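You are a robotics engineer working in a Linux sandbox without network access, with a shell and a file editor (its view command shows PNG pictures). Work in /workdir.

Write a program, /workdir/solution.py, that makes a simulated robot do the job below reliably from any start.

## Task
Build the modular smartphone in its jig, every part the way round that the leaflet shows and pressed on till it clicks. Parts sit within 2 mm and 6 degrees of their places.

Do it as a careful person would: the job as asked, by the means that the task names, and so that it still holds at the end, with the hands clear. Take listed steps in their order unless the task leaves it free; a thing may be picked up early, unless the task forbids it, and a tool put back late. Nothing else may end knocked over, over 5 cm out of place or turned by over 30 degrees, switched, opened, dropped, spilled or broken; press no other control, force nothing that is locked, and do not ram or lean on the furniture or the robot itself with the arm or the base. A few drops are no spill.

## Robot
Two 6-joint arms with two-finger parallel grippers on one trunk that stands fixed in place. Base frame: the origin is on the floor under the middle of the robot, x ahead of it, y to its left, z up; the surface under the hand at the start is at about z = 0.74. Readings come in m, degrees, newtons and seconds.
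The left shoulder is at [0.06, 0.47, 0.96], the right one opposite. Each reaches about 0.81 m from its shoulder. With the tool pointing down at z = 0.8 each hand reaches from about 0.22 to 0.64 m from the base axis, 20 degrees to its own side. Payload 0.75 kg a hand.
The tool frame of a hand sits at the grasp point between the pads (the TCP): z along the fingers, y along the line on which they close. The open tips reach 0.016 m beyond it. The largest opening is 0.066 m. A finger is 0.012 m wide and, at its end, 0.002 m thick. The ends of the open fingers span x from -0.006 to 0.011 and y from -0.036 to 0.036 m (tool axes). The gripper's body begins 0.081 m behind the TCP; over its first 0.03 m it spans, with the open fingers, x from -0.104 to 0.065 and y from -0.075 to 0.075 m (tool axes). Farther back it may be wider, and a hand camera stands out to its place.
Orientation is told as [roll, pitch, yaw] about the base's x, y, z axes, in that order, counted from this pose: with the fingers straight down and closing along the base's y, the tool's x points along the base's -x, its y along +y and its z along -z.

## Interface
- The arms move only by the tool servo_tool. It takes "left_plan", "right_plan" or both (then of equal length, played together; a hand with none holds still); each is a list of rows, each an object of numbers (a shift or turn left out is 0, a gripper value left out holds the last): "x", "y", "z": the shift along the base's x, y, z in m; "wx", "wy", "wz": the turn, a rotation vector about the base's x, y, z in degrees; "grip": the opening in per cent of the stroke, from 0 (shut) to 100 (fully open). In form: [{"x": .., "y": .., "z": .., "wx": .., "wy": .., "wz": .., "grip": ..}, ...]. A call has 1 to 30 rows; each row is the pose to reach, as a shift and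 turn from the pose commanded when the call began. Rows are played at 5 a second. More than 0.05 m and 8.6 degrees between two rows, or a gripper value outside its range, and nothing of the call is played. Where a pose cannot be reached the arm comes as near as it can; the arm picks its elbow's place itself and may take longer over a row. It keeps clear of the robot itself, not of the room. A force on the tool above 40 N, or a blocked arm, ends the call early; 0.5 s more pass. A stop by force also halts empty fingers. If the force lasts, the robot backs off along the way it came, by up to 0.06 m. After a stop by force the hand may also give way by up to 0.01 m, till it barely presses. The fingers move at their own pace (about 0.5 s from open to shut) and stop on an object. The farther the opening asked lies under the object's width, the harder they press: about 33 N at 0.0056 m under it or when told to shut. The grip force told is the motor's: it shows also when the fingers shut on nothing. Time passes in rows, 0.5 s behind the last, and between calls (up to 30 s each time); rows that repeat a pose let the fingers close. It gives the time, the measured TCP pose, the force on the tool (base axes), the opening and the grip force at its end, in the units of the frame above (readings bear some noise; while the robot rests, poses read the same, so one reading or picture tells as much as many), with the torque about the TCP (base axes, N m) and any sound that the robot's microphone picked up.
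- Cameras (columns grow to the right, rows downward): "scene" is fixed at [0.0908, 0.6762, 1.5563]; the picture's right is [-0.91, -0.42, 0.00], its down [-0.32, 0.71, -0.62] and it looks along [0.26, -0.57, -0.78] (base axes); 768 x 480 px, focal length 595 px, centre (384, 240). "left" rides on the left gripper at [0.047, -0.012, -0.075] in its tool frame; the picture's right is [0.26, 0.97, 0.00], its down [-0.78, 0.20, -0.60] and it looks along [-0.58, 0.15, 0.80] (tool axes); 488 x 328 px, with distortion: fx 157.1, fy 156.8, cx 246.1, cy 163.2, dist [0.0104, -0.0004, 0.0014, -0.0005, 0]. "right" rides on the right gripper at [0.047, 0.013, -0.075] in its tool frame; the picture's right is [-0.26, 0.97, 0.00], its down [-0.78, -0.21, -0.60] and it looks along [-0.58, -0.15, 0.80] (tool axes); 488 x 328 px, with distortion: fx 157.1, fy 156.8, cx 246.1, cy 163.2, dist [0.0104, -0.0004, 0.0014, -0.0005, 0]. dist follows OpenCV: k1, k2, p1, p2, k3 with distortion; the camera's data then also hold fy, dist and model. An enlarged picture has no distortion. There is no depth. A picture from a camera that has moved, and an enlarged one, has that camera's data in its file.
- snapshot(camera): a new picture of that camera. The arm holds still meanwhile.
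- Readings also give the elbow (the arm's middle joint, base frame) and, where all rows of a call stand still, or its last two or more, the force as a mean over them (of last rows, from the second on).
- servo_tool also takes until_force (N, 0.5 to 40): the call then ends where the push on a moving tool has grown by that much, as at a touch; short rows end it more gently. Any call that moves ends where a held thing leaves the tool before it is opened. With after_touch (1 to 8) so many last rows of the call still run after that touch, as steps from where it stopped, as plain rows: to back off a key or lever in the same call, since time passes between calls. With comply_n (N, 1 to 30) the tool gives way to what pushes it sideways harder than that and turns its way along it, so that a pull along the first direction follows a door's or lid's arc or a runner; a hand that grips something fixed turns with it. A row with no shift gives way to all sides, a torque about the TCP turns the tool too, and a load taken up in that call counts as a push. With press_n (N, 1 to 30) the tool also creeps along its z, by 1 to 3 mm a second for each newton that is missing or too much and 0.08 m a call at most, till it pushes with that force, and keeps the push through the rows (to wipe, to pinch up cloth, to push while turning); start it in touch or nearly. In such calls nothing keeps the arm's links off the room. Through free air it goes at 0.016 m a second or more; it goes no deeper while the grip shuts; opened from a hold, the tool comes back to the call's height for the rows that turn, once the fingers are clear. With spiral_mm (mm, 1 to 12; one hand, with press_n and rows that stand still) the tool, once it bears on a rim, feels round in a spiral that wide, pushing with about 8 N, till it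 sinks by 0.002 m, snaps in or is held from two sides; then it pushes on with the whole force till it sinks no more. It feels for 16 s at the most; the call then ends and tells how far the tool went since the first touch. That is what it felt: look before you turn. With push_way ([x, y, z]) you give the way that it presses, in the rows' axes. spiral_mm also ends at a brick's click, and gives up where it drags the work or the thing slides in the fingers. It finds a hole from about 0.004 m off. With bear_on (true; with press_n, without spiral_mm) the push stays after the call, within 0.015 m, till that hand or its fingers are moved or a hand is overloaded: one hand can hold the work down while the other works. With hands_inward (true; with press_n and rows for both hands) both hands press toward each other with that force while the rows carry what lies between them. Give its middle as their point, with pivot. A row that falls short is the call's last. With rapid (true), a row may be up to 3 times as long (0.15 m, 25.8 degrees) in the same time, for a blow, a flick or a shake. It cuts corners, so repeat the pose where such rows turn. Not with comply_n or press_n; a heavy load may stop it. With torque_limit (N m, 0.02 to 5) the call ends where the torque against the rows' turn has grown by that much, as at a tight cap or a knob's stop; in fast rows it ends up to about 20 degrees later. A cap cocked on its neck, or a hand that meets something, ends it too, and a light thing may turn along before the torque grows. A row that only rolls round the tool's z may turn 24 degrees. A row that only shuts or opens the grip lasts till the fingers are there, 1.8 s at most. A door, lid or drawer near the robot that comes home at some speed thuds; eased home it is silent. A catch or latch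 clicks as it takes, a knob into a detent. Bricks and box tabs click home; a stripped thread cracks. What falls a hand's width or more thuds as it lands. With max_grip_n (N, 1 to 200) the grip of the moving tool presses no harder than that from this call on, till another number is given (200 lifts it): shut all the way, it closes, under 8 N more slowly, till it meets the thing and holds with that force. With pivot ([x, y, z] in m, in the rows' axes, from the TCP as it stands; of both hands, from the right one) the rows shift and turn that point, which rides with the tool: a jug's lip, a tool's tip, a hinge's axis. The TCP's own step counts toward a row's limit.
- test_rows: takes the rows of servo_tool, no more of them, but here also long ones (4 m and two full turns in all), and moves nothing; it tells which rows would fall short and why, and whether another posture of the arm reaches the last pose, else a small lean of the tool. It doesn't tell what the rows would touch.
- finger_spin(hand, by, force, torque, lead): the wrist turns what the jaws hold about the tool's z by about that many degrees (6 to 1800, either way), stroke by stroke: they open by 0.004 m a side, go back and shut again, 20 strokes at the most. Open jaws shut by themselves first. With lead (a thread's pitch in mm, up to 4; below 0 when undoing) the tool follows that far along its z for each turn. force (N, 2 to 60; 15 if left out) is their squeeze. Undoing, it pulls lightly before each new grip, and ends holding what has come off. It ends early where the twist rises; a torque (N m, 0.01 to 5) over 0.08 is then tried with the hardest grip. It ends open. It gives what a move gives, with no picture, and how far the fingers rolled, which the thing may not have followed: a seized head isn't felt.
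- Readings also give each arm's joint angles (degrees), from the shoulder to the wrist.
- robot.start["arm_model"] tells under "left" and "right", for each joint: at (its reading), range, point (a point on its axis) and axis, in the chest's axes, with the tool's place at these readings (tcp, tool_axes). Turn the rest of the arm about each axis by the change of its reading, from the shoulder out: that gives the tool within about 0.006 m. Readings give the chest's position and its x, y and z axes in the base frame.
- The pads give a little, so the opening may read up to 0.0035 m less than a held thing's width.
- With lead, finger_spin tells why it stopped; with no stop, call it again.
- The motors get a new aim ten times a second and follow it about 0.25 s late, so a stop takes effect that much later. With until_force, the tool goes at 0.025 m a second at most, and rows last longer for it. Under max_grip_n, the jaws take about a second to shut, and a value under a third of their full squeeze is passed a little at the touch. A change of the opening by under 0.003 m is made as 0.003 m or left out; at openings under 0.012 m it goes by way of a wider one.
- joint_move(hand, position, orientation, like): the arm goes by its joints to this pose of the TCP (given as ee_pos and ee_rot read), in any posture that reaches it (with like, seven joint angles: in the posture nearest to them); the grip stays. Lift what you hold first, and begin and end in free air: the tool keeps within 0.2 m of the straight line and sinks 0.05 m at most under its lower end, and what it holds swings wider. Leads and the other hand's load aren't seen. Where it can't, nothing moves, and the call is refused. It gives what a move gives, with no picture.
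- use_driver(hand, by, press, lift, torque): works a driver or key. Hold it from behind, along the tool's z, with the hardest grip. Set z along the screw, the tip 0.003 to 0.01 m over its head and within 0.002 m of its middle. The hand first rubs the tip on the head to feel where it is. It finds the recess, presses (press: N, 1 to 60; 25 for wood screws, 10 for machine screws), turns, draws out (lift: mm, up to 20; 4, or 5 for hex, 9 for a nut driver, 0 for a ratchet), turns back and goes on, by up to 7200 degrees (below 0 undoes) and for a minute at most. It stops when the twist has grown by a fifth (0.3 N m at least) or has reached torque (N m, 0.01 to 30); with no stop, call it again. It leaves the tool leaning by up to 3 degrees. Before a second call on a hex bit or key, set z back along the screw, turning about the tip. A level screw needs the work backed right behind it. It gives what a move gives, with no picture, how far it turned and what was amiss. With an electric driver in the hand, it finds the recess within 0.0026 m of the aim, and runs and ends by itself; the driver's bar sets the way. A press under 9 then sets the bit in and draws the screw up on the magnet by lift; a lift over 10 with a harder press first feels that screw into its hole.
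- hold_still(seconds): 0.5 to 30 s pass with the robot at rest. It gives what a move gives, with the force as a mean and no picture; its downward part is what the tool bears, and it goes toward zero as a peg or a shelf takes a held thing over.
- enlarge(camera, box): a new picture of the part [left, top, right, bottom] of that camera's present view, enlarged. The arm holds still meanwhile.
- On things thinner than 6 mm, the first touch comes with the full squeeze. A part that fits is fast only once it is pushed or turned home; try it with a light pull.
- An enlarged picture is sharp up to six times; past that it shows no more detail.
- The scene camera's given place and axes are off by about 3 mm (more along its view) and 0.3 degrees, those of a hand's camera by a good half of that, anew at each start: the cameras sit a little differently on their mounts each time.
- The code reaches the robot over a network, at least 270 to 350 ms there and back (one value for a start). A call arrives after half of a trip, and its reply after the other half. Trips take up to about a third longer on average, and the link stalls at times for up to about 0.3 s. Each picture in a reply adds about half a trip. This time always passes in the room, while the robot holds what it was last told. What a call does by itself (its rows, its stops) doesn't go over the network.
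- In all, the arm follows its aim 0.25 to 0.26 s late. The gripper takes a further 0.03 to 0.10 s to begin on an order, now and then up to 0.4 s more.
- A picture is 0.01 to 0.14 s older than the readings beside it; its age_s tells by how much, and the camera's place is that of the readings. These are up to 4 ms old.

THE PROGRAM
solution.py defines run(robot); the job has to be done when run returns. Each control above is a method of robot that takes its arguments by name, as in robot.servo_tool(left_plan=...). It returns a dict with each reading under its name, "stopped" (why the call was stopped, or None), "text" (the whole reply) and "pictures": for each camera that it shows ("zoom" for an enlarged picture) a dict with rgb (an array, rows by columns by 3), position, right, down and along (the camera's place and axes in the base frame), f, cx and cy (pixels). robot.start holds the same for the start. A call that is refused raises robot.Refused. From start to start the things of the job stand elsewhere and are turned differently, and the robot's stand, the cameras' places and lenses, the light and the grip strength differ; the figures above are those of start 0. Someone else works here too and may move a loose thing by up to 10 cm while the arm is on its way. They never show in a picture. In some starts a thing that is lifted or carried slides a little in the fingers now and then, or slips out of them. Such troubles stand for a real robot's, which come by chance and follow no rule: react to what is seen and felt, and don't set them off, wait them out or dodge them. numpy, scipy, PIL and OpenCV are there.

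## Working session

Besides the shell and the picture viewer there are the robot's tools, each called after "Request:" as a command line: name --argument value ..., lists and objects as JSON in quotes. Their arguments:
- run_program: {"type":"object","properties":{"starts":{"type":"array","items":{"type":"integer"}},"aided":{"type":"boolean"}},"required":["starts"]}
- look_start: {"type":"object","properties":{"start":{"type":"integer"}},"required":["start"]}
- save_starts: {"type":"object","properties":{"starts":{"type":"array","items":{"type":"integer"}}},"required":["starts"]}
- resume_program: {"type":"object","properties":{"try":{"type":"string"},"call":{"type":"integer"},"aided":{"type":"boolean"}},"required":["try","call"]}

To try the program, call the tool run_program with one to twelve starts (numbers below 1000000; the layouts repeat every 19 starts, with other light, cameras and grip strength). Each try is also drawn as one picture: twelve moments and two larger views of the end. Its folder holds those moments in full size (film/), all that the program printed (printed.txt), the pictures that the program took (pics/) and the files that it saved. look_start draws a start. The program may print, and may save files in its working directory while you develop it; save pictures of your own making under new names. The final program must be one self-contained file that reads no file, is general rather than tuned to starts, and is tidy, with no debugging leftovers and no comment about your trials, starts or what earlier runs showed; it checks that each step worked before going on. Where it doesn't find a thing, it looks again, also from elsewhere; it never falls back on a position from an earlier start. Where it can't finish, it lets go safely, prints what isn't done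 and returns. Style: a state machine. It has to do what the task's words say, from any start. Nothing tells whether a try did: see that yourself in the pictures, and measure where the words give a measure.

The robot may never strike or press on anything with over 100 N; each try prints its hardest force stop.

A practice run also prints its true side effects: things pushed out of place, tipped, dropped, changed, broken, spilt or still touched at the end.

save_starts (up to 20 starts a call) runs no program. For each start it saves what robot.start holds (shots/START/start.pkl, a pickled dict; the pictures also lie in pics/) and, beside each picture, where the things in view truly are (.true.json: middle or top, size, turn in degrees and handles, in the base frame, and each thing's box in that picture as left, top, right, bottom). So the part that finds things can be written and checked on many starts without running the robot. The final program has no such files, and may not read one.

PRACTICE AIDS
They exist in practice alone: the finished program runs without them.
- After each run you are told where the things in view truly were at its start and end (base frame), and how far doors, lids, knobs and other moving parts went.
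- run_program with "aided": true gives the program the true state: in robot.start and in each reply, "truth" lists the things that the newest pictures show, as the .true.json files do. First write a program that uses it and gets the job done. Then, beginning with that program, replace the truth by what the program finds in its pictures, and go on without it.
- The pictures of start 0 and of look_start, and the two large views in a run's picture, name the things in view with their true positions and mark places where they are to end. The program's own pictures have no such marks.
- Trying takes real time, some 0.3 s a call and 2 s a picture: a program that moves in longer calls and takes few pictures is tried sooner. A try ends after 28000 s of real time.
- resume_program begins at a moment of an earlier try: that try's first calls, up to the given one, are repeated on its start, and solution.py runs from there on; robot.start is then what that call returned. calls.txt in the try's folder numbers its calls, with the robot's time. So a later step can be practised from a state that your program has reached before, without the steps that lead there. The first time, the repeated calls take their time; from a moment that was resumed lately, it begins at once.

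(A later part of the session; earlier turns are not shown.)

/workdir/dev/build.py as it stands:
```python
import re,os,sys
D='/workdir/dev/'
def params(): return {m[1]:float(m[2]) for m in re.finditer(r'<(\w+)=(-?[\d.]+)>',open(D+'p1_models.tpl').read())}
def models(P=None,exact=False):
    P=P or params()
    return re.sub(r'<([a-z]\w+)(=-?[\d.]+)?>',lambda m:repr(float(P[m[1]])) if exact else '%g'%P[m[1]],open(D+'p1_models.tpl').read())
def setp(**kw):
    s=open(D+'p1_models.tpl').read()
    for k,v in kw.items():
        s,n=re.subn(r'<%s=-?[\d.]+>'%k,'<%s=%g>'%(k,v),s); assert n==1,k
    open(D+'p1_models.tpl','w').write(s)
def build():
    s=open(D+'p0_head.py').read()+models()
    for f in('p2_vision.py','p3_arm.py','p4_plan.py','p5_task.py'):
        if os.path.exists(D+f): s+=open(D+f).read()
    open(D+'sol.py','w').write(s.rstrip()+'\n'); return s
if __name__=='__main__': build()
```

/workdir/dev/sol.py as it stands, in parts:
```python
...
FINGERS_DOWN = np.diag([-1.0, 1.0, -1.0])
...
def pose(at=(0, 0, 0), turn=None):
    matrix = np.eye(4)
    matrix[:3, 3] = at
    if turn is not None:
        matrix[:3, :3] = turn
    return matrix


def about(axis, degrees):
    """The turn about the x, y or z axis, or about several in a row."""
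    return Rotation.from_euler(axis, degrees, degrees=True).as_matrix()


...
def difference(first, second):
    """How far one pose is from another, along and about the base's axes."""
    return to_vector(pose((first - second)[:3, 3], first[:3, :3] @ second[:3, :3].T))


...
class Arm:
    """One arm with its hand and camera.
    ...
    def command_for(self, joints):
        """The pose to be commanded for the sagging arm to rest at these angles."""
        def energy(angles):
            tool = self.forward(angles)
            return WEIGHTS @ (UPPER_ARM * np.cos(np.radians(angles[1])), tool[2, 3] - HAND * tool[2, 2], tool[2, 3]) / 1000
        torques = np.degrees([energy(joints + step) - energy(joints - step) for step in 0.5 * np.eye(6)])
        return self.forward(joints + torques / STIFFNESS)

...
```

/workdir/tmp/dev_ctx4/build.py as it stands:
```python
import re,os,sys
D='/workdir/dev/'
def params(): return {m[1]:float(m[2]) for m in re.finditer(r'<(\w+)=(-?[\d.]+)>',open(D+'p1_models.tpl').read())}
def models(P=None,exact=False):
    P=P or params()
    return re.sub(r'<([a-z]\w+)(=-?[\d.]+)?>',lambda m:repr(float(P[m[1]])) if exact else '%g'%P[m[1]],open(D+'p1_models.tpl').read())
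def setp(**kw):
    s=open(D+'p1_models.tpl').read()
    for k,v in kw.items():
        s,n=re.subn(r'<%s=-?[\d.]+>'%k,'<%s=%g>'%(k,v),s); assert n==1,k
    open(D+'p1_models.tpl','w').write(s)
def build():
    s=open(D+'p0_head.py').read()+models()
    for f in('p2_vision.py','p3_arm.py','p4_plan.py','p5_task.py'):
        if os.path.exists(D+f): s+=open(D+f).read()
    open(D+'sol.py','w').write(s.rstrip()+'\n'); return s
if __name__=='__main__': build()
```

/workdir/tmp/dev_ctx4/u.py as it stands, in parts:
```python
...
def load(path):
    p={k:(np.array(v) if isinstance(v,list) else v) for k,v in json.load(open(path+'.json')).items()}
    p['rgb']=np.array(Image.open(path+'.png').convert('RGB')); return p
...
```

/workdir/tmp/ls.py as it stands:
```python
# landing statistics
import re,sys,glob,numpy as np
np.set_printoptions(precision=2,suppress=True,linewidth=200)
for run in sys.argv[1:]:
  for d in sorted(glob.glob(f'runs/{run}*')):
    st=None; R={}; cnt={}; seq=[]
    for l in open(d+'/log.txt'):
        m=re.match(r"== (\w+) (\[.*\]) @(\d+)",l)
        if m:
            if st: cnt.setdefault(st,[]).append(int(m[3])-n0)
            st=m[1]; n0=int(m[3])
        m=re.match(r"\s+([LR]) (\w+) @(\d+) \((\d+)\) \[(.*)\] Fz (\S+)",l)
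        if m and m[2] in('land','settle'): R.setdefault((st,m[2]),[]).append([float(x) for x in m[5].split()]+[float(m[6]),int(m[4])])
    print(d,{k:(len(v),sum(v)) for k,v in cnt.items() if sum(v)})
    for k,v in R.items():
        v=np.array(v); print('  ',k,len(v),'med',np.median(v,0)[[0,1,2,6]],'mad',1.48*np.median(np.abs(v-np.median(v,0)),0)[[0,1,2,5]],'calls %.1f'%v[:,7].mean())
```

```bash
cd /workdir && cat dev/v.py; python - <<'E'
import pickle,glob
st,log=pickle.load(open('runs/025_start18/log.pkl','rb'))
import collections
seen=collections.Counter()
for n,name,k,r in log:
    for l in r['text'].split('\n'):
        key=l[:22]
        if not seen[key[:14]]: print(n,name,'|',l[:260])
        seen[key[:14]]+=1
E
```

```text
import sys; sys.path.insert(0,'/workdir/dev')
import build; build.build()
from sol import *
import pickle,glob,json,time
from u import load,save
np.set_printoptions(precision=2,suppress=True,linewidth=200)
TN={'slim black battery':'battery','green logic board':'logic board','blue socket board':'socket board','large silver camera':'silver camera','gold camera':'gold camera','small red camera':'red camera','grey earpiece':'earpiece','black speaker box':'speaker','white card reader':'card reader','purple headphone module':'headphone module','copper vibration module':'vibration module','chip shield':'chip shield','amber flex strip':'flex strip','orange back shell':'back shell','black lens bezel':'lens bezel','smartphone frame':'jig'}
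def truth(things):
    return {TN[t['name']]:flat(t['centre'][0]*1e3,t['centre'][1]*1e3,t['foot_top_z'][0]*1e3+(FLOOR_HEIGHT-14 if 'frame' in t['name'] else 0),t['yaw']) for t in things if t['name'] in TN}
def readpose(r,h): return pose(1e3*np.array(r[h+'_ee_pos']),Rotation.from_euler('xyz',r[h+'_ee_rot'],degrees=True).as_matrix()@np.diag([-1.,1,-1]))
def overlay(p,bodies,others=[],z=2,gamma=.8):
    im=cv2.resize((255*(p.rgb/255)**gamma).astype(np.uint8),None,fx=z,fy=z,interpolation=cv2.INTER_CUBIC)
    e=Edges(p,bodies,others)
    if len(e.points):
        o,c=e.find(p,e.points,2)
        for q,a,b in zip(p.project(e.points)[0],o,c):
            cv2.circle(im,tuple(np.round(((q+.5)*z-.5)*16).astype(int).tolist()),14,(0,255,0) if abs(a)<1 and b>.3 else (255,0,0),-1,cv2.LINE_AA,4)
    return im
def render(p,bodies):
    W,H=p.size; uv=np.dstack(np.meshgrid(np.arange(W),np.arange(H))).reshape(-1,2).astype(float)
    return Cast(p,uv,bodies).colour.reshape(H,W,3)
def tile(ims,cols,name='a'):
    h=max(i.shape[0] for i in ims);w=max(i.shape[1] for i in ims)
    M=np.zeros((h*((len(ims)+cols-1)//cols),w*cols,3),np.uint8)
    for k,i in enumerate(ims): M[k//cols*h:k//cols*h+i.shape[0],k%cols*w:k%cols*w+i.shape[1]]=i
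    save(M,name)
1 servo_tool | time: 4.7
1 servo_tool | left_ee_pos: [0.2821, 0.1114, 1.0651]
1 servo_tool | left_ee_rot: [0.3, 0.4, 0.1]
1 servo_tool | left_wrist_force: [-2.3, 2.9, -2.0]
1 servo_tool | left_wrist_torque: [-0.07, -0.01, -0.03]
1 servo_tool | left_grip_width: 0.0661
1 servo_tool | left_grasp_force: 0.0
1 servo_tool | left_joint angles: [58.1, 12.8, 0.0, 72.3, 0.2, 95.4, 58.2]
1 servo_tool | left_elbow: [0.1258, 0.3639, 1.2391]
1 servo_tool | right_ee_pos: [0.3513, -0.0142, 0.9557]
1 servo_tool | right_ee_rot: [-1.0, 0.6, 0.4]
1 servo_tool | right_wrist_force: [1.3, 3.2, 0.2]
1 servo_tool | right_wrist_torque: [-0.02, 0.07, -0.01]
1 servo_tool | right_grip_width: 0.0661
1 servo_tool | right_grasp_force: 0.1
1 servo_tool | right_joint angles: [57.4, 42.1, 0.0, 45.5, 0.0, 93.6, 57.0]
1 servo_tool | right_elbow: [0.1921, -0.2629, 1.143]
1 servo_tool | left joints allow a turn about the tool's z of: [230.0, -110.0]
1 servo_tool | chest position: [-0.0001, -0.0001, 0.96]
1 servo_tool | chest axes: [[1.0, 0.0, 0.0], [0.0, 1.0, 0.0], [0.0, 0.0, 1.0]]
2 servo_tool | time: 8.2
2 servo_tool | right joints allow a turn about the tool's z of: [110.0, -230.0]
3 snapshot | taken
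4 enlarge | 5.11 times; it has an f, cx and cy of its own
5 enlarge | 4.96 times; it has an f, cx and cy of its own
6 enlarge | 3.98 times; it has an f, cx and cy of its own
7 enlarge | 2.90 times; it has an f, cx and cy of its own
8 enlarge | 2.76 times; it has an f, cx and cy of its own
9 enlarge | 3.45 times; it has an f, cx and cy of its own
11 enlarge | 2.91 times; it has an f, cx and cy of its own
12 enlarge | 3.50 times; it has an f, cx and cy of its own
13 enlarge | 5.47 times; it has an f, cx and cy of its own
14 enlarge | 6.00 times; it has an f, cx and cy of its own
15 servo_tool | time: 52.4
16 servo_tool | time: 57.5
18 enlarge | 5.14 times; it has an f, cx and cy of its own
20 enlarge | 2.75 times; it has an f, cx and cy of its own
21 servo_tool | time: 77.8
22 enlarge | 3.62 times; it has an f, cx and cy of its own
23 enlarge | 1.74 times; it has an f, cx and cy of its own
24 servo_tool | time: 83.0
25 enlarge | 1.71 times; it has an f, cx and cy of its own
26 servo_tool | time: 88.0
27 servo_tool | time: 94.9
28 servo_tool | time: 97.1
29 enlarge | 3.66 times; it has an f, cx and cy of its own
30 enlarge | 1.67 times; it has an f, cx and cy of its own
31 servo_tool | time: 102.3
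32 enlarge | 1.58 times; it has an f, cx and cy of its own
33 servo_tool | time: 108.9
34 enlarge | 3.34 times; it has an f, cx and cy of its own
35 servo_tool | time: 113.5
36 servo_tool | time: 115.8
37 servo_tool | time: 117.8
38 servo_tool | time: 119.9
39 enlarge | 2.78 times; it has an f, cx and cy of its own
40 servo_tool | time: 123.0
41 servo_tool | time: 124.8
42 servo_tool | time: 126.5
42 servo_tool | left_mean force: [0.5, 0.16, -0.21]
42 servo_tool | right_mean force: [-0.06, 0.53, -0.23]
43 servo_tool | time: 129.2
44 enlarge | 2.65 times; it has an f, cx and cy of its own
45 servo_tool | time: 136.8
46 servo_tool | time: 143.6
47 enlarge | 1.60 times; it has an f, cx and cy of its own
49 servo_tool | time: 148.1
50 enlarge | 1.49 times; it has an f, cx and cy of its own
51 enlarge | 2.64 times; it has an f, cx and cy of its own
52 servo_tool | time: 152.4
53 enlarge | 1.47 times; it has an f, cx and cy of its own
55 servo_tool | time: 155.2
56 servo_tool | time: 157.9
57 servo_tool | time: 159.8
58 enlarge | 1.63 times; it has an f, cx and cy of its own
59 enlarge | 3.15 times; it has an f, cx and cy of its own
60 servo_tool | time: 167.9
61 servo_tool | time: 170.2
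62 servo_tool | time: 176.7
63 enlarge | 1.69 times; it has an f, cx and cy of its own
65 servo_tool | time: 181.2
66 servo_tool | time: 183.2
67 enlarge | 2.49 times; it has an f, cx and cy of its own
68 servo_tool | time: 186.5
69 servo_tool | time: 188.3
70 servo_tool | time: 190.0
71 servo_tool | time: 192.7
72 enlarge | 2.43 times; it has an f, cx and cy of its own
73 servo_tool | time: 198.6
74 enlarge | 1.75 times; it has an f, cx and cy of its own
75 enlarge | 2.44 times; it has an f, cx and cy of its own
76 servo_tool | time: 203.1
77 enlarge | 1.65 times; it has an f, cx and cy of its own
79 servo_tool | time: 207.7
80 servo_tool | time: 209.7
81 servo_tool | time: 212.8
84 servo_tool | time: 215.9
85 servo_tool | time: 218.6
86 servo_tool | time: 220.6
87 enlarge | 1.73 times; it has an f, cx and cy of its own
88 enlarge | 2.60 times; it has an f, cx and cy of its own
89 servo_tool | time: 225.2
91 servo_tool | time: 228.8
92 servo_tool | time: 230.6
93 servo_tool | time: 233.7
94 servo_tool | time: 235.7
95 servo_tool | time: 238.8
96 servo_tool | time: 240.9
97 servo_tool | time: 242.9
98 servo_tool | time: 245.0
98 servo_tool | heard: snap
99 servo_tool | time: 246.8
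100 servo_tool | time: 249.6
101 servo_tool | time: 251.5
103 enlarge | 2.84 times; it has an f, cx and cy of its own
104 servo_tool | time: 257.2
106 enlarge | 5.26 times; it has an f, cx and cy of its own
107 servo_tool | time: 261.9
108 servo_tool | time: 263.8
109 enlarge | 4.77 times; it has an f, cx and cy of its own
110 servo_tool | time: 267.2
111 servo_tool | time: 268.8
112 servo_tool | time: 271.5
113 enlarge | 4.72 times; it has an f, cx and cy of its own
114 servo_tool | time: 275.8
116 enlarge | 4.71 times; it has an f, cx and cy of its own
117 servo_tool | time: 280.3
118 enlarge | 1.64 times; it has an f, cx and cy of its own
120 servo_tool | time: 284.7
121 servo_tool | time: 286.8
122 servo_tool | time: 289.9
123 servo_tool | time: 291.9
124 servo_tool | time: 295.0
127 servo_tool | time: 297.9
128 servo_tool | time: 300.6
129 servo_tool | time: 302.4
131 enlarge | 4.82 times; it has an f, cx and cy of its own
132 servo_tool | time: 307.9
133 enlarge | 1.72 times; it has an f, cx and cy of its own
134 servo_tool | time: 311.4
135 servo_tool | time: 314.4
136 servo_tool | time: 316.5
137 servo_tool | time: 318.6
138 servo_tool | time: 320.4
139 servo_tool | time: 323.1
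140 servo_tool | time: 325.1
142 enlarge | 3.94 times; it has an f, cx and cy of its own
143 servo_tool | time: 331.0
145 enlarge | 5.98 times; it has an f, cx and cy of its own
146 servo_tool | time: 335.7
147 enlarge | 5.97 times; it has an f, cx and cy of its own
148 servo_tool | time: 338.7
149 servo_tool | time: 340.4
150 servo_tool | time: 343.1
152 servo_tool | time: 348.8
153 enlarge | 1.76 times; it has an f, cx and cy of its own
154 enlarge | 5.99 times; it has an f, cx and cy of its own
155 servo_tool | time: 353.5
158 servo_tool | time: 357.9
159 enlarge | 1.61 times; it has an f, cx and cy of its own
161 servo_tool | time: 361.2
162 servo_tool | time: 363.9
163 servo_tool | time: 365.7
166 servo_tool | time: 370.3
168 servo_tool | time: 373.7
169 servo_tool | time: 376.7
170 servo_tool | time: 378.9
171 servo_tool | time: 380.7
172 servo_tool | time: 383.4
173 servo_tool | time: 385.3
174 enlarge | 1.77 times; it has an f, cx and cy of its own
176 servo_tool | time: 390.9
179 servo_tool | time: 395.8
180 servo_tool | time: 397.9
181 servo_tool | time: 399.7
183 servo_tool | time: 402.8
184 servo_tool | time: 404.9
185 servo_tool | time: 406.6
186 servo_tool | time: 409.3
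188 servo_tool | time: 414.4
191 servo_tool | time: 419.0
192 servo_tool | time: 420.8
195 servo_tool | time: 425.6
198 servo_tool | time: 428.7
199 servo_tool | time: 431.4
200 servo_tool | time: 433.2
203 servo_tool | time: 437.8
205 servo_tool | time: 441.6
206 servo_tool | time: 444.6
207 servo_tool | time: 446.7
208 servo_tool | time: 448.6
209 servo_tool | time: 451.2
210 servo_tool | time: 453.1
213 servo_tool | time: 458.9
216 servo_tool | time: 463.8
218 servo_tool | time: 466.9
219 servo_tool | time: 468.5
220 servo_tool | time: 471.2
222 servo_tool | time: 475.7
225 servo_tool | time: 480.1
228 servo_tool | time: 484.5
229 servo_tool | time: 486.6
230 servo_tool | time: 489.6
231 servo_tool | time: 491.7
232 servo_tool | time: 494.8
233 servo_tool | time: 496.9
234 servo_tool | time: 500.0
237 servo_tool | time: 502.9
238 servo_tool | time: 505.6
239 servo_tool | time: 507.5
242 servo_tool | time: 513.1
244 servo_tool | time: 516.4
245 servo_tool | time: 519.5
246 servo_tool | time: 521.5
247 servo_tool | time: 523.6
248 servo_tool | time: 525.4
249 servo_tool | time: 528.1
250 servo_tool | time: 530.0
253 servo_tool | time: 536.8
256 servo_tool | time: 541.0
257 servo_tool | time: 543.1
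258 servo_tool | time: 545.0
259 servo_tool | time: 547.1
261 servo_tool | time: 550.3
262 servo_tool | time: 552.1
263 servo_tool | time: 554.0
264 servo_tool | time: 556.3
265 servo_tool | time: 558.1
266 servo_tool | time: 560.0
267 servo_tool | time: 562.0
268 servo_tool | time: 564.1
269 servo_tool | time: 566.2
270 servo_tool | time: 568.1
271 servo_tool | time: 569.7
272 servo_tool | time: 572.4
274 servo_tool | time: 578.5
277 servo_tool | time: 582.6
278 enlarge | 1.66 times; it has an f, cx and cy of its own
280 servo_tool | time: 587.0
281 enlarge | 1.56 times; it has an f, cx and cy of its own
283 servo_tool | time: 590.0
284 servo_tool | time: 592.8
285 servo_tool | time: 594.6
288 servo_tool | time: 600.1
290 servo_tool | time: 603.4
291 servo_tool | time: 606.4
292 servo_tool | time: 608.5
293 servo_tool | time: 610.5
294 servo_tool | time: 612.4
295 servo_tool | time: 615.0
296 servo_tool | time: 616.9
299 servo_tool | time: 623.0
302 servo_tool | time: 627.6
303 enlarge | 5.59 times; it has an f, cx and cy of its own
304 servo_tool | time: 630.9
305 servo_tool | time: 633.0
306 servo_tool | time: 634.7
307 servo_tool | time: 637.5
308 enlarge | 5.50 times; it has an f, cx and cy of its own
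309 servo_tool | time: 642.9
311 enlarge | 5.56 times; it has an f, cx and cy of its own
312 servo_tool | time: 647.2
315 servo_tool | time: 651.7
316 servo_tool | time: 653.9
317 servo_tool | time: 656.9
320 servo_tool | time: 660.0
321 servo_tool | time: 662.6
322 servo_tool | time: 664.5
324 enlarge | 5.89 times; it has an f, cx and cy of its own
325 servo_tool | time: 669.3
327 servo_tool | time: 672.8
328 servo_tool | time: 674.7
329 servo_tool | time: 677.8
330 servo_tool | time: 679.8
331 servo_tool | time: 681.7
332 servo_tool | time: 684.5
333 servo_tool | time: 686.4
335 enlarge | 5.94 times; it has an f, cx and cy of its own
336 servo_tool | time: 692.2
339 servo_tool | time: 696.6
340 servo_tool | time: 698.7
342 servo_tool | time: 702.0
343 servo_tool | time: 703.9
344 servo_tool | time: 705.8
345 servo_tool | time: 707.9
346 servo_tool | time: 709.8
347 servo_tool | time: 712.5
349 servo_tool | time: 718.5
352 servo_tool | time: 723.0
355 servo_tool | time: 727.5
356 servo_tool | time: 729.6
357 servo_tool | time: 732.7
358 servo_tool | time: 734.8
359 servo_tool | time: 737.9
362 servo_tool | time: 740.9
363 servo_tool | time: 743.6
364 servo_tool | time: 745.5
367 servo_tool | time: 751.3
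369 servo_tool | time: 754.5
370 servo_tool | time: 757.6
371 servo_tool | time: 759.7
372 servo_tool | time: 761.6
373 servo_tool | time: 764.2
374 servo_tool | time: 766.1
375 enlarge | 1.68 times; it has an f, cx and cy of its own
377 servo_tool | time: 774.3
378 servo_tool | time: 775.6
381 servo_tool | time: 780.5
382 servo_tool | time: 782.6
383 servo_tool | time: 784.5
385 servo_tool | time: 787.6
386 servo_tool | time: 789.6
387 servo_tool | time: 791.7
388 servo_tool | time: 793.6
389 servo_tool | time: 795.6
390 servo_tool | time: 797.7
391 servo_tool | time: 799.7
392 servo_tool | time: 801.4
393 servo_tool | time: 804.2
395 servo_tool | time: 809.6
398 servo_tool | time: 814.2
399 servo_tool | time: 816.1
400 enlarge | 1.62 times; it has an f, cx and cy of its own
402 servo_tool | time: 820.4
403 enlarge | 1.59 times; it has an f, cx and cy of its own
405 servo_tool | time: 823.1
406 servo_tool | time: 825.8
407 servo_tool | time: 827.6
410 servo_tool | time: 835.2
412 servo_tool | time: 838.5
413 servo_tool | time: 841.6
414 servo_tool | time: 843.6
415 servo_tool | time: 845.5
416 servo_tool | time: 848.2
417 servo_tool | time: 850.1
420 servo_tool | time: 856.3
423 servo_tool | time: 860.9
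425 servo_tool | time: 864.1
426 servo_tool | time: 865.7
427 servo_tool | time: 868.4
429 servo_tool | time: 874.1
432 servo_tool | time: 878.5
435 servo_tool | time: 883.0
436 servo_tool | time: 885.1
437 servo_tool | time: 888.1
438 servo_tool | time: 890.2
439 servo_tool | time: 893.3
442 servo_tool | time: 896.3
443 servo_tool | time: 899.0
444 servo_tool | time: 900.9
447 servo_tool | time: 906.5
448 enlarge | 1.70 times; it has an f, cx and cy of its own
449 servo_tool | time: 909.8
450 servo_tool | time: 912.9
451 servo_tool | time: 915.1
452 servo_tool | time: 917.2
453 servo_tool | time: 919.3
454 servo_tool | time: 921.1
455 servo_tool | time: 923.8
456 servo_tool | time: 925.7
458 enlarge | 5.27 times; it has an f, cx and cy of its own
459 servo_tool | time: 933.0
462 servo_tool | time: 937.5
464 servo_tool | time: 940.6
465 servo_tool | time: 942.4
466 servo_tool | time: 944.1
467 servo_tool | time: 946.7
469 servo_tool | time: 953.2
472 servo_tool | time: 957.5
475 servo_tool | time: 961.9
478 servo_tool | time: 964.9
479 servo_tool | time: 967.6
480 servo_tool | time: 969.5
483 servo_tool | time: 975.0
485 servo_tool | time: 978.6
486 servo_tool | time: 981.7
487 servo_tool | time: 983.8
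488 servo_tool | time: 985.6
489 servo_tool | time: 988.3
490 servo_tool | time: 990.1
493 servo_tool | time: 997.9
496 servo_tool | time: 1002.6
497 enlarge | 5.70 times; it has an f, cx and cy of its own
498 servo_tool | time: 1005.7
499 servo_tool | time: 1007.8
500 servo_tool | time: 1009.4
501 servo_tool | time: 1012.1
502 enlarge | 5.71 times; it has an f, cx and cy of its own
503 servo_tool | time: 1017.7
505 enlarge | 5.74 times; it has an f, cx and cy of its own
506 servo_tool | time: 1022.4
507 servo_tool | time: 1024.3
509 enlarge | 5.72 times; it has an f, cx and cy of its own
510 servo_tool | time: 1028.8
511 enlarge | 1.52 times; it has an f, cx and cy of its own
512 enlarge | 5.73 times; it has an f, cx and cy of its own
513 servo_tool | time: 1032.0
514 servo_tool | time: 1034.6
515 servo_tool | time: 1036.5
518 servo_tool | time: 1044.2
520 servo_tool | time: 1047.6
521 servo_tool | time: 1050.7
522 servo_tool | time: 1052.8
523 servo_tool | time: 1054.8
524 servo_tool | time: 1056.7
525 servo_tool | time: 1059.5
526 servo_tool | time: 1061.3
528 enlarge | 5.17 times; it has an f, cx and cy of its own
529 servo_tool | time: 1067.5
531 enlarge | 2.23 times; it has an f, cx and cy of its own
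532 servo_tool | time: 1072.3
533 servo_tool | time: 1074.3
534 enlarge | 1.90 times; it has an f, cx and cy of its own
535 servo_tool | time: 1077.6
536 servo_tool | time: 1079.2
537 servo_tool | time: 1081.8
538 enlarge | 1.83 times; it has an f, cx and cy of its own
539 servo_tool | time: 1087.5
540 enlarge | 1.79 times; it has an f, cx and cy of its own
541 enlarge | 1.85 times; it has an f, cx and cy of its own
542 servo_tool | time: 1092.1
544 enlarge | 1.84 times; it has an f, cx and cy of its own
545 servo_tool | time: 1096.7
548 servo_tool | time: 1099.8
549 servo_tool | time: 1102.5
550 servo_tool | time: 1104.4
552 enlarge | 2.01 times; it has an f, cx and cy of its own
553 servo_tool | time: 1110.0
555 servo_tool | time: 1113.8
556 servo_tool | time: 1115.9
557 servo_tool | time: 1118.9
558 servo_tool | time: 1121.0
559 servo_tool | time: 1123.0
560 servo_tool | time: 1124.9
561 servo_tool | time: 1127.8
562 servo_tool | time: 1129.7
563 enlarge | 1.78 times; it has an f, cx and cy of its own
564 enlarge | 3.18 times; it has an f, cx and cy of its own
565 servo_tool | time: 1137.4
567 servo_tool | time: 1139.3
567 servo_tool | left hand out of reach, approached as far as the arm can: row 2 (row 2: the arm would meet the robot's body; short by 0.004 m and 0.0 degrees)
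568 servo_tool | time: 1140.8
569 servo_tool | time: 1141.8
570 servo_tool | time: 1142.9
571 servo_tool | time: 1143.9
572 servo_tool | time: 1145.0
573 servo_tool | time: 1146.1
574 servo_tool | time: 1147.2
575 servo_tool | time: 1148.2
576 servo_tool | time: 1149.3
577 servo_tool | time: 1150.4
578 servo_tool | time: 1151.5
579 servo_tool | time: 1152.5
580 servo_tool | time: 1153.6
581 servo_tool | time: 1154.7
582 servo_tool | time: 1155.7
583 servo_tool | time: 1156.8
584 servo_tool | time: 1157.9
585 servo_tool | time: 1159.0
586 servo_tool | time: 1160.1
587 servo_tool | time: 1161.7
588 servo_tool | time: 1163.6
589 servo_tool | time: 1165.2
589 servo_tool | stops so far: 1
589 servo_tool | stopped in row 4 (left hand): the arm was blocked (hand on the robot's body); the commanded pose is now the measured one
590 servo_tool | time: 1166.7
591 servo_tool | time: 1168.6
592 servo_tool | time: 1174.6
593 servo_tool | time: 1179.7
596 servo_tool | time: 1193.1
597 servo_tool | time: 1198.8
599 servo_tool | time: 1201.6
600 servo_tool | time: 1202.6
601 servo_tool | time: 1203.7
602 servo_tool | time: 1204.8
603 servo_tool | time: 1205.8
604 servo_tool | time: 1206.9
605 servo_tool | time: 1208.0
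606 servo_tool | time: 1209.1
607 servo_tool | time: 1210.2
608 servo_tool | time: 1211.3
609 servo_tool | time: 1212.3
610 servo_tool | time: 1213.5
611 servo_tool | time: 1214.5
612 servo_tool | time: 1215.6
613 servo_tool | time: 1216.7
614 servo_tool | time: 1217.7
615 servo_tool | time: 1218.8
616 servo_tool | time: 1219.9
617 servo_tool | time: 1221.0
618 servo_tool | time: 1222.1
619 servo_tool | time: 1223.8
620 servo_tool | time: 1225.6
621 servo_tool | time: 1232.0
622 servo_tool | time: 1237.0
625 enlarge | 3.53 times; it has an f, cx and cy of its own
626 enlarge | 3.48 times; it has an f, cx and cy of its own
630 servo_tool | time: 1255.3
631 servo_tool | time: 1260.4
635 servo_tool | time: 1273.3
637 servo_tool | time: 1278.1
639 servo_tool | time: 1283.3
639 servo_tool | left_elbow: [-0.0022, 0.478, 1.2591]
640 servo_tool | time: 1290.2
641 servo_tool | time: 1292.3
643 servo_tool | time: 1296.9
644 enlarge | 1.54 times; it has an f, cx and cy of its own
645 servo_tool | time: 1304.8
646 servo_tool | time: 1306.9
647 servo_tool | time: 1312.6
649 servo_tool | time: 1316.2
650 servo_tool | time: 1317.3
651 servo_tool | time: 1318.4
652 servo_tool | time: 1319.5
653 servo_tool | time: 1320.5
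654 servo_tool | time: 1321.6
655 servo_tool | time: 1322.6
656 servo_tool | time: 1323.8
657 servo_tool | time: 1324.8
658 servo_tool | time: 1325.9
659 servo_tool | time: 1327.0
660 servo_tool | time: 1328.0
661 servo_tool | time: 1329.0
662 servo_tool | time: 1330.1
663 servo_tool | time: 1331.2
664 servo_tool | time: 1332.3
665 servo_tool | time: 1333.4
666 servo_tool | time: 1334.4
667 servo_tool | time: 1335.5
668 servo_tool | time: 1336.6
669 servo_tool | time: 1338.2
670 servo_tool | time: 1340.7
671 servo_tool | time: 1346.0
672 enlarge | 1.02 times; it has an f, cx and cy of its own
674 servo_tool | time: 1351.2
676 servo_tool | time: 1354.5
677 servo_tool | time: 1355.6
678 servo_tool | time: 1356.7
679 servo_tool | time: 1357.7
680 servo_tool | time: 1358.8
681 servo_tool | time: 1359.9
682 servo_tool | time: 1360.9
683 servo_tool | time: 1362.0
684 servo_tool | time: 1363.2
685 servo_tool | time: 1364.2
686 servo_tool | time: 1365.3
687 servo_tool | time: 1366.4
688 servo_tool | time: 1367.5
689 servo_tool | time: 1368.6
690 servo_tool | time: 1369.7
691 servo_tool | time: 1370.8
692 servo_tool | time: 1371.9
693 servo_tool | time: 1372.9
694 servo_tool | time: 1374.0
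695 servo_tool | time: 1375.1
696 servo_tool | time: 1376.7
697 servo_tool | time: 1378.7
698 servo_tool | time: 1381.2
700 enlarge | 2.20 times; it has an f, cx and cy of its own
701 servo_tool | time: 1387.2
702 enlarge | 1.94 times; it has an f, cx and cy of its own
703 servo_tool | time: 1391.7
704 servo_tool | time: 1392.8
705 servo_tool | time: 1393.8
706 servo_tool | time: 1395.0
707 servo_tool | time: 1396.0
708 servo_tool | time: 1397.1
709 servo_tool | time: 1398.2
710 servo_tool | time: 1399.3
711 servo_tool | time: 1400.3
712 servo_tool | time: 1401.4
713 servo_tool | time: 1402.5
714 servo_tool | time: 1403.6
715 servo_tool | time: 1404.7
716 servo_tool | time: 1405.8
717 servo_tool | time: 1406.9
718 servo_tool | time: 1408.0
719 servo_tool | time: 1409.0
720 servo_tool | time: 1410.1
721 servo_tool | time: 1411.2
722 servo_tool | time: 1412.2
723 servo_tool | time: 1413.3
724 servo_tool | time: 1415.0
725 servo_tool | time: 1417.0
726 servo_tool | time: 1422.0
727 servo_tool | time: 1427.1
735 servo_tool | time: 1444.7
736 servo_tool | time: 1449.8
740 servo_tool | time: 1462.3
742 servo_tool | time: 1467.1
744 servo_tool | time: 1472.5
745 servo_tool | time: 1479.4
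746 servo_tool | time: 1481.5
748 servo_tool | time: 1486.0
749 enlarge | 1.53 times; it has an f, cx and cy of its own
750 servo_tool | time: 1493.9
751 servo_tool | time: 1495.9
752 servo_tool | time: 1501.7
754 servo_tool | time: 1504.7
755 servo_tool | time: 1505.8
756 servo_tool | time: 1506.9
757 servo_tool | time: 1508.0
758 servo_tool | time: 1509.0
759 servo_tool | time: 1510.1
760 servo_tool | time: 1511.2
761 servo_tool | time: 1512.2
762 servo_tool | time: 1513.3
763 servo_tool | time: 1514.4
764 servo_tool | time: 1515.5
765 servo_tool | time: 1516.6
766 servo_tool | time: 1517.6
767 servo_tool | time: 1518.7
768 servo_tool | time: 1519.8
769 servo_tool | time: 1520.8
770 servo_tool | time: 1521.9
771 servo_tool | time: 1523.0
772 servo_tool | time: 1524.1
773 servo_tool | time: 1525.2
774 servo_tool | time: 1526.8
775 servo_tool | time: 1529.3
776 servo_tool | time: 1534.4
778 enlarge | 2.25 times; it has an f, cx and cy of its own
779 servo_tool | time: 1539.8
780 enlarge | 2.14 times; it has an f, cx and cy of its own
781 servo_tool | time: 1543.5
782 servo_tool | time: 1544.8
783 servo_tool | time: 1545.9
784 servo_tool | time: 1547.0
785 servo_tool | time: 1548.1
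786 servo_tool | time: 1549.2
787 servo_tool | time: 1550.5
788 servo_tool | time: 1551.6
789 servo_tool | time: 1552.7
790 servo_tool | time: 1553.8
791 servo_tool | time: 1554.8
792 servo_tool | time: 1555.9
793 servo_tool | time: 1557.0
794 servo_tool | time: 1558.1
795 servo_tool | time: 1559.1
796 servo_tool | time: 1560.2
797 servo_tool | time: 1561.3
798 servo_tool | time: 1562.5
799 servo_tool | time: 1563.5
800 servo_tool | time: 1564.6
801 servo_tool | time: 1566.1
802 servo_tool | time: 1568.6
803 servo_tool | time: 1571.0
805 enlarge | 2.16 times; it has an f, cx and cy of its own
806 servo_tool | time: 1576.6
807 enlarge | 1.95 times; it has an f, cx and cy of its own
808 servo_tool | time: 1580.5
809 servo_tool | time: 1581.5
810 servo_tool | time: 1582.6
811 servo_tool | time: 1583.8
812 servo_tool | time: 1584.9
813 servo_tool | time: 1586.0
814 servo_tool | time: 1587.1
815 servo_tool | time: 1588.2
816 servo_tool | time: 1589.2
817 servo_tool | time: 1590.3
818 servo_tool | time: 1591.4
819 servo_tool | time: 1592.4
820 servo_tool | time: 1593.5
821 servo_tool | time: 1594.6
822 servo_tool | time: 1595.6
823 servo_tool | time: 1596.7
824 servo_tool | time: 1597.8
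825 servo_tool | time: 1598.9
826 servo_tool | time: 1600.0
827 servo_tool | time: 1601.0
828 servo_tool | time: 1605.9
```

```bash
cd /workdir && sed -n '/set_down .*headphone.*@440/,/recover/p' runs/025_start14/log.txt | cut -c1-140 | head -40; for r in 12 14 8 18; do echo $r $(grep -o "heard: [a-z, ]*" runs/025_start$r/log.txt | sort | uniq -c | tr '\n' ' '); done; python tmp/ls.py 025 | cut -c1-260
```

```text
== set_down ['headphone module'] @440 t=906
    L travel @441 (1) [ 0.18  0.34 -0.88  0.14  0.33  0.06] Fz 0.1 open 13.0
      fit#463 @442 jig 0.79 [-0.47 -1.5  -0.22 -0.17  0.14 -0.09]
      fit#464 @442 jig 0.79 [-0.47 -1.5  -0.22 -0.17  0.14 -0.09]
      fit#465 @443 headphone module 0.83 [-0.19  0.05  0.29 -0.01  0.61  0.03]
      fit#466 @443 headphone module 0.83 [-0.19  0.05  0.29 -0.01  0.62  0.03]
    L settle @445 (2) [ 1.35 -0.8   0.78 -0.28 -0.45 -0.12] Fz -1.0 open 13.0
      fit#467 @446 jig 0.79 [-0.02  0.49 -0.06 -0.18  0.01  0.04]
      fit#468 @446 jig 0.79 [-0.02  0.49 -0.06 -0.18  0.01  0.04]
      fit#469 @447 headphone module 0.90 [ 0.02 -0.01 -0.04  0.01  0.65 -0.07]
      fit#470 @447 headphone module 0.90 [ 0.01 -0.01 -0.03  0.01  0.65 -0.04]
    L land @448 (1) [-0.95 -0.01 -0.83  0.12 -0.04 -0.07] Fz -1.9 open 13.0
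    L land @450 (1) [-1.32 -0.21 -0.72  0.29 -0.26 -0.22] Fz -0.7 open 13.0
    L land @452 (1) [-1.07  0.06 -1.14  0.03  0.07 -0.09] Fz -1.1 open 13.0
    L land @454 (1) [-0.33 -0.91 -1.22  0.11 -0.14 -0.07] Fz -1.6 open 13.0
    L land @456 (1) [-1.03 -0.12 -1.42  0.2  -0.15 -0.24] Fz -0.3 open 13.0
    L land @458 (1) [-1.18 -0.29 -0.69  0.61  0.   -0.15] Fz -0.8 open 13.0
    L land @460 (1) [-0.75 -0.89 -1.14  0.22 -0.05 -0.15] Fz 0.7 open 13.0
    L land @462 (1) [-0.81 -0.27 -1.33  0.48 -0.29 -0.37] Fz -0.4 open 13.0
    L land @464 (1) [-1.2  -0.26 -0.88  0.24  0.15  0.05] Fz -0.5 open 13.0
    L land @466 (1) [-0.82 -0.49 -1.32  0.29 -0.25 -0.12] Fz 1.1 open 13.0
   TROUBLE the part doesn't come down in its place
== recover ['headphone module'] @467 t=972
12 15 heard: snap
14 2 heard: pop 14 heard: snap 1 heard: snap, snap, snap
8 7 heard: snap
18 13 heard: snap
runs/025_start12 {'survey': (1, 19), 'pick': (18, 224), 'set_down': (18, 226), 'release': (18, 36), 'inspect': (33, 99), 'press': (15, 125)}
   ('pick', 'settle') 36 med [ 0.12 -0.05  0.04 -0.55] mad [0.77 0.64 0.73 0.3 ] calls 2.6
   ('set_down', 'settle') 18 med [ 0.15 -0.04  0.08 -0.8 ] mad [0.77 0.73 1.21 0.34] calls 1.9
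   ('set_down', 'land') 40 med [ 0.08 -0.36  0.17 -0.55] mad [0.79 0.84 0.68 0.21] calls 1.0
   ('press', 'settle') 15 med [-0.21 -0.09 -0.19 -0.7 ] mad [0.58 0.68 0.81 0.37] calls 1.9
   ('press', 'land') 16 med [ 0.13 -0.14  0.62  0.55] mad [0.6  0.64 0.37 0.38] calls 1.0
runs/025_start14 {'survey': (2, 45), 'pick': (27, 317), 'set_down': (25, 288), 'release': (23, 46), 'inspect': (37, 103), 'press': (15, 137), 'find': (3, 13), 'recover': (6, 10)}
   ('pick', 'settle') 52 med [ 0.18  0.13  0.27 -0.65] mad [0.67 0.66 0.58 0.22] calls 2.5
   ('set_down', 'settle') 25 med [ 0.11 -0.17  0.19 -0.5 ] mad [0.61 0.7  0.83 0.13] calls 1.5
   ('set_down', 'land') 59 med [ 0.23 -0.29  0.27 -0.1 ] mad [1.14 0.89 1.58 0.19] calls 1.0
   ('press', 'settle') 15 med [ 0.15  0.09 -0.12 -0.5 ] mad [1.15 1.05 0.87 0.24] calls 1.5
   ('press', 'land') 22 med [ 0.56 -0.49  0.69  0.05] mad [0.61 0.41 0.57 0.23] calls 1.0
runs/025_start18 {'survey': (3, 80), 'pick': (22, 348), 'set_down': (14, 152), 'release': (14, 28), 'inspect': (27, 81), 'press': (13, 105), 'recover': (8, 16), 'find': (6, 17)}
   ('pick', 'settle') 36 med [-0.18  0.17  0.19 -0.3 ] mad [0.92 1.1  0.84 0.29] calls 6.3
   ('set_down', 'settle') 14 med [ 0.7  -0.64  0.01 -0.75] mad [1.06 0.74 0.98 0.1 ] calls 1.2
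   ('set_down', 'land') 25 med [ 0.44 -0.49  0.27 -0.5 ] mad [0.64 0.28 0.37 0.22] calls 1.0
   ('press', 'settle') 13 med [ 0.35 -0.3   0.16 -0.7 ] mad [0.46 0.43 1.35 0.31] calls 1.2
   ('press', 'land') 14 med [ 0.08 -0.22  0.01 -0.15] mad [0.37 0.26 0.58 0.33] calls 1.0
runs/025_start8 {'survey': (5, 80), 'pick': (33, 458), 'set_down': (27, 312), 'release': (25, 50), 'inspect': (32, 92), 'press': (17, 189), 'recover': (15, 28), 'find': (9, 40)}
   ('pick', 'settle') 58 med [ 0.09  0.18  0.41 -0.4 ] mad [0.81 0.7  1.01 0.21] calls 4.0
   ('set_down', 'settle') 27 med [ 0.31 -0.4   0.65 -0.6 ] mad [0.92 0.67 1.08 0.3 ] calls 1.9
   ('set_down', 'land') 52 med [-0.27 -0.24 -0.92 -0.25] mad [1.05 0.9  2.03 0.18] calls 1.0
   ('press', 'settle') 17 med [ 0.04 -0.3  -0.02 -0.5 ] mad [0.58 0.73 0.56 0.19] calls 2.2
   ('press', 'land') 19 med [ 0.06 -0.27  0.62  1.  ] mad [0.7  0.67 0.52 0.27] calls 1.0
```

```bash
cd /workdir && grep -v "fit#" runs/025_start8/log.txt | grep -E "^== (press|advance|plan)|TROUBLE|!!|route" | cut -c1-150 | grep -v "== plan" | head -90; cat dev/x.py | head -30
```

```text
   route right tilt 4 width 56.0 cost 5.3 [316.75 -65.44 740.  ] from [ 576.02 -360.39  740.72] yaw 75 tilt 1
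   route left tilt 16 width 56.0 cost 2.2 seat from [316.77 -65.91 738.76] yaw -123 tilt 0
== press ['battery'] @67 t=172
   !! 75 None ['heard: snap']
== advance ['battery'] @80 t=199
   route left tilt 4 width 40.0 cost 0.5 seat from [585.63 229.06 752.  ] yaw -86 tilt 0
== press ['logic board'] @109 t=255
   !! 116 None ['heard: snap']
== advance ['logic board'] @121 t=282
   route right tilt 0 width 15.0 cost 3.6 [311.75  32.07 740.  ] from [ 465.56 -111.81  752.  ] yaw -93 tilt 0
   route left tilt 8 width 15.0 cost 0.8 seat from [311.54  32.45 740.68] yaw -3 tilt 1
   route left tilt 8 width 15.0 cost 1.2 seat from [545.95 102.35 760.02] yaw -78 tilt 0
== press ['silver camera'] @200 t=438
   TROUBLE no click
   route left tilt 8 width 15.0 cost 1.7 seat from [546.23 102.79 759.13] yaw -89 tilt 2
== press ['silver camera'] @253 t=545
   !! 259 None ['heard: snap']
== advance ['silver camera'] @264 t=565
   route left tilt 12 width 12.0 cost 1.3 seat from [516.57 284.35 752.  ] yaw -86 tilt 0
== press ['gold camera'] @290 t=610
   TROUBLE no click
   route left tilt 12 width 12.0 cost 2.4 seat from [546.56  82.8  759.31] yaw -91 tilt 1
== press ['gold camera'] @337 t=709
   TROUBLE no click
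   route left tilt 12 width 12.0 cost 2.0 seat from [546.48  82.4  759.3 ] yaw -90 tilt 3
== press ['gold camera'] @397 t=833
   TROUBLE no click
   route left tilt 12 width 12.0 cost 1.9 seat from [545.83  82.44 758.43] yaw -90 tilt 0
== press ['gold camera'] @462 t=993
   TROUBLE no click
   route left tilt 12 width 12.0 cost 2.0 seat from [546.33  82.37 759.74] yaw -92 tilt 2
== press ['gold camera'] @509 t=1092
   TROUBLE no click
   route left tilt 16 width 12.0 cost 2.6 seat from [546.2   83.02 758.77] yaw -89 tilt 1
== press ['gold camera'] @559 t=1198
   TROUBLE no click
   route left tilt 16 width 12.0 cost 2.3 seat from [546.16  83.01 759.37] yaw -92 tilt 1
== press ['gold camera'] @623 t=1357
   !! 630 None ['heard: snap']
== advance ['gold camera'] @635 t=1380
   route left tilt 4 width 16.0 cost 0.5 seat from [516.13 223.98 752.  ] yaw -86 tilt 0
== press ['earpiece'] @660 t=1420
   !! 669 None ['heard: snap']
== advance ['earpiece'] @674 t=1454
   route right tilt 0 width 9.0 cost 3.1 [311.75  21.72 740.  ] from [ 462.67 -172.16  752.  ] yaw -93 tilt 0
   route left tilt 0 width 9.0 cost 0.3 seat from [312.64  22.6  738.86] yaw -34 tilt 1
== press ['red camera'] @729 t=1567
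   !! 734 None ['heard: snap']
== advance ['red camera'] @739 t=1587
   route left tilt 4 width 22.0 cost 0.6 seat from [582.45 348.98 752.  ] yaw -86 tilt 0
== press ['chip shield'] @768 t=1640
   !! 775 None ['heard: snap']
== advance ['chip shield'] @780 t=1666
   route left tilt 0 width 11.0 cost 4.7 [311.75  21.72 740.  ] from [586.7  289.13 752.  ] yaw -86 tilt 0
   route right tilt 12 width 11.0 cost 1.9 seat from [309.91  20.71 739.7 ] yaw -2 tilt 1
== press ['vibration module'] @836 t=1780
   TROUBLE no click
   route right tilt 16 width 11.0 cost 3.3 seat from [499.57 -21.91 757.91] yaw -2 tilt 2
   TROUBLE the part doesn't come down in its place
   route right tilt 12 width 11.0 cost 2.2 seat from [376.94 -79.58 742.89] yaw 148 tilt 1
   TROUBLE the hand doesn't come to its place
   route right tilt 12 width 11.0 cost 4.4 seat from [376.63 -80.93 743.  ] yaw 146 tilt 12
   route right tilt 12 width 11.0 cost 2.6 seat from [376.54 -79.46 743.81] yaw 148 tilt 9
== press ['vibration module'] @991 t=2141
   !! 1001 stopped in row 6 (right hand): the force on the tool passed its limit at 63 N (the readings are from after the stop); the commanded pose is
   TROUBLE stopped in row 6 (right hand): the force on the tool passed its limit at 63 N (the readings are from after the stop); the commanded pose is
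   route right tilt 16 width 11.0 cost 3.0 seat from [499.8  -22.24 757.7 ] yaw -92 tilt 3
   route right tilt 16 width 11.0 cost 2.2 seat from [501.01 -21.31 760.66] yaw -88 tilt 1
   route right tilt 16 width 11.0 cost 2.3 seat from [502.22 -21.75 761.73] yaw -87 tilt 11
   route right tilt 12 width 11.0 cost 2.9 seat from [501.77 -19.88 764.98] yaw -89 tilt 12
== press ['vibration module'] @1078 t=2327
   !! 1091 stopped in row 6 (right hand): the force on the tool passed its limit at 40 N (the readings are from after the stop); the commanded pose is
   TROUBLE stopped in row 6 (right hand): the force on the tool passed its limit at 40 N (the readings are from after the stop); the commanded pose is
   route right tilt 16 width 11.0 cost 3.0 seat from [499.95 -22.21 757.13] yaw -86 tilt 3
   route right tilt 12 width 11.0 cost 4.2 seat from [499.2  -21.43 756.43] yaw -87 tilt 9
   TROUBLE the hand doesn't come to its place
   route right tilt 16 width 11.0 cost 2.9 seat from [498.98 -21.2  755.82] yaw -86 tilt 1
   TROUBLE the fingers didn't close on the part
   route right tilt 16 width 11.0 cost 2.3 seat from [499.28 -21.74 759.38] yaw -93 tilt 1
   TROUBLE the part doesn't come down in its place
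   route right tilt 12 width 11.0 cost 3.3 seat from [376.57 -79.16 741.84] yaw 57 tilt 1
   TROUBLE the hand doesn't come to its place
import numpy as np, pickle, time
from scipy.spatial.transform import Rotation as Rot
R0=np.diag([-1.,1,-1])
def rot(rpy): return Rot.from_euler('xyz',rpy,degrees=True).as_matrix()@R0
class X:
    def __init__(s,robot):
        s.r=robot; s.last=robot.start; s.log=[]
    def pose(s,h): return np.array(s.last[h+'_ee_pos']),rot(s.last[h+'_ee_rot'])
    def call(s,name,**k):
        t=time.time(); r=getattr(s.r,name)(**k)
        s.log.append((name,k,r,time.time()-t))
        if 'left_ee_pos' in r: s.last=r
        return r
    def rel(s,h,d,w=(0,0,0),grip=None,step=.04,hold=0,**k):
        d=np.array(d,float);w=np.array(w,float)
        n=int(max(1,np.ceil(np.linalg.norm(d)/step),np.ceil(np.linalg.norm(w)/8)))
        rows=[]
        for i in list(range(1,n+1))+[n]*hold:
            a=i/n; row=dict(zip(['x','y','z','wx','wy','wz'],map(float,[*(d*a),*(w*a)])))
            if grip is not None: row['grip']=grip
            rows.append(row)
        return s.call('servo_tool',**{h+'_plan':rows},**k)
    def go(s,h,p,rpy,**k):
        q,R=s.pose(h)
        return s.rel(h,np.array(p)-q,Rot.from_matrix(rot(rpy)@R.T).as_rotvec(degrees=True),**k)
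    def zoom(s,cam,u,v,z):
        W,H=(768,480) if cam=='scene' else (488,328)
        u=float(np.clip(u,W/2/z+.01,W-W/2/z-.01)); v=float(np.clip(v,H/2/z+.01,H-H/2/z-.01))
        return s.call('enlarge',camera=cam,box=[u-W/2/z,v-H/2/z,u+W/2/z,v+H/2/z])['pictures']['zoom']
    def show(s,h,tag=''):
```

```bash
cd /workdir && grep -B8 -A3 "snap, snap" runs/025_start14/log.txt | grep -v "fit#" | cut -c1-130; cp -r dev tmp/dev_ctx5_start; cat > solution.py <<'E'
import sys; sys.path.insert(0,'/workdir/dev')
import pickle, itertools
from sol import *
def run(robot):
    out=[]
    arm=Arm(robot,'left')
    start=arm.command_for(arm.joints)
    for y,z,turn,tilt in itertools.product((0,150,300),(750,790),range(-120,121,30),(-24,0,24)):
        xs=np.arange(330,184,-5)
        tools=[pose((x,y,z),about('z',turn)@FINGERS_DOWN@about('y',tilt))@pose((0,0,-16)) for x in xs]
        rows=[dict(zip(("x","y","z","wx","wy","wz"),(difference(t,start)/(1000,1000,1000,1,1,1)).round(6).tolist())) for t in tools]
        try: r=robot.test_rows(left_plan=rows)
        except robot.Refused as e: r={'text':'REFUSED '+str(e)}
        out.append((y,z,turn,tilt,r))
    pickle.dump(out,open('out.pkl','wb'))
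    print(out[0][-1], out[13][-1]['text'])
E
```

```text
   in seat [ 0.    0.1  -0.34  0.95  0.39  0.06]
== press ['back shell'] @905 t=1891
    L travel @906 (1) [-0.4   1.26 -0.62  0.27  0.23 -0.28] Fz 0.5 open 0.0
    L settle @909 (2) [ 1.09 -0.45  0.61 -0.26 -0.12 -0.16] Fz -1.0 open 0.0
    L land @910 (1) [ 0.22 -0.24  0.49 -0.17  0.18 -0.05] Fz -0.5 open 0.0
   !! 912 None ['heard: snap, snap, snap']
    L press @913 (3) [468.82  84.83 779.98] Fz 2.0 open 0.0
== inspect ['back shell'] @914 t=1911
    L travel @915 (1) [-0.73  0.48 -0.69 -0.08  0.06  0.  ] Fz -0.1 open 35.0
```

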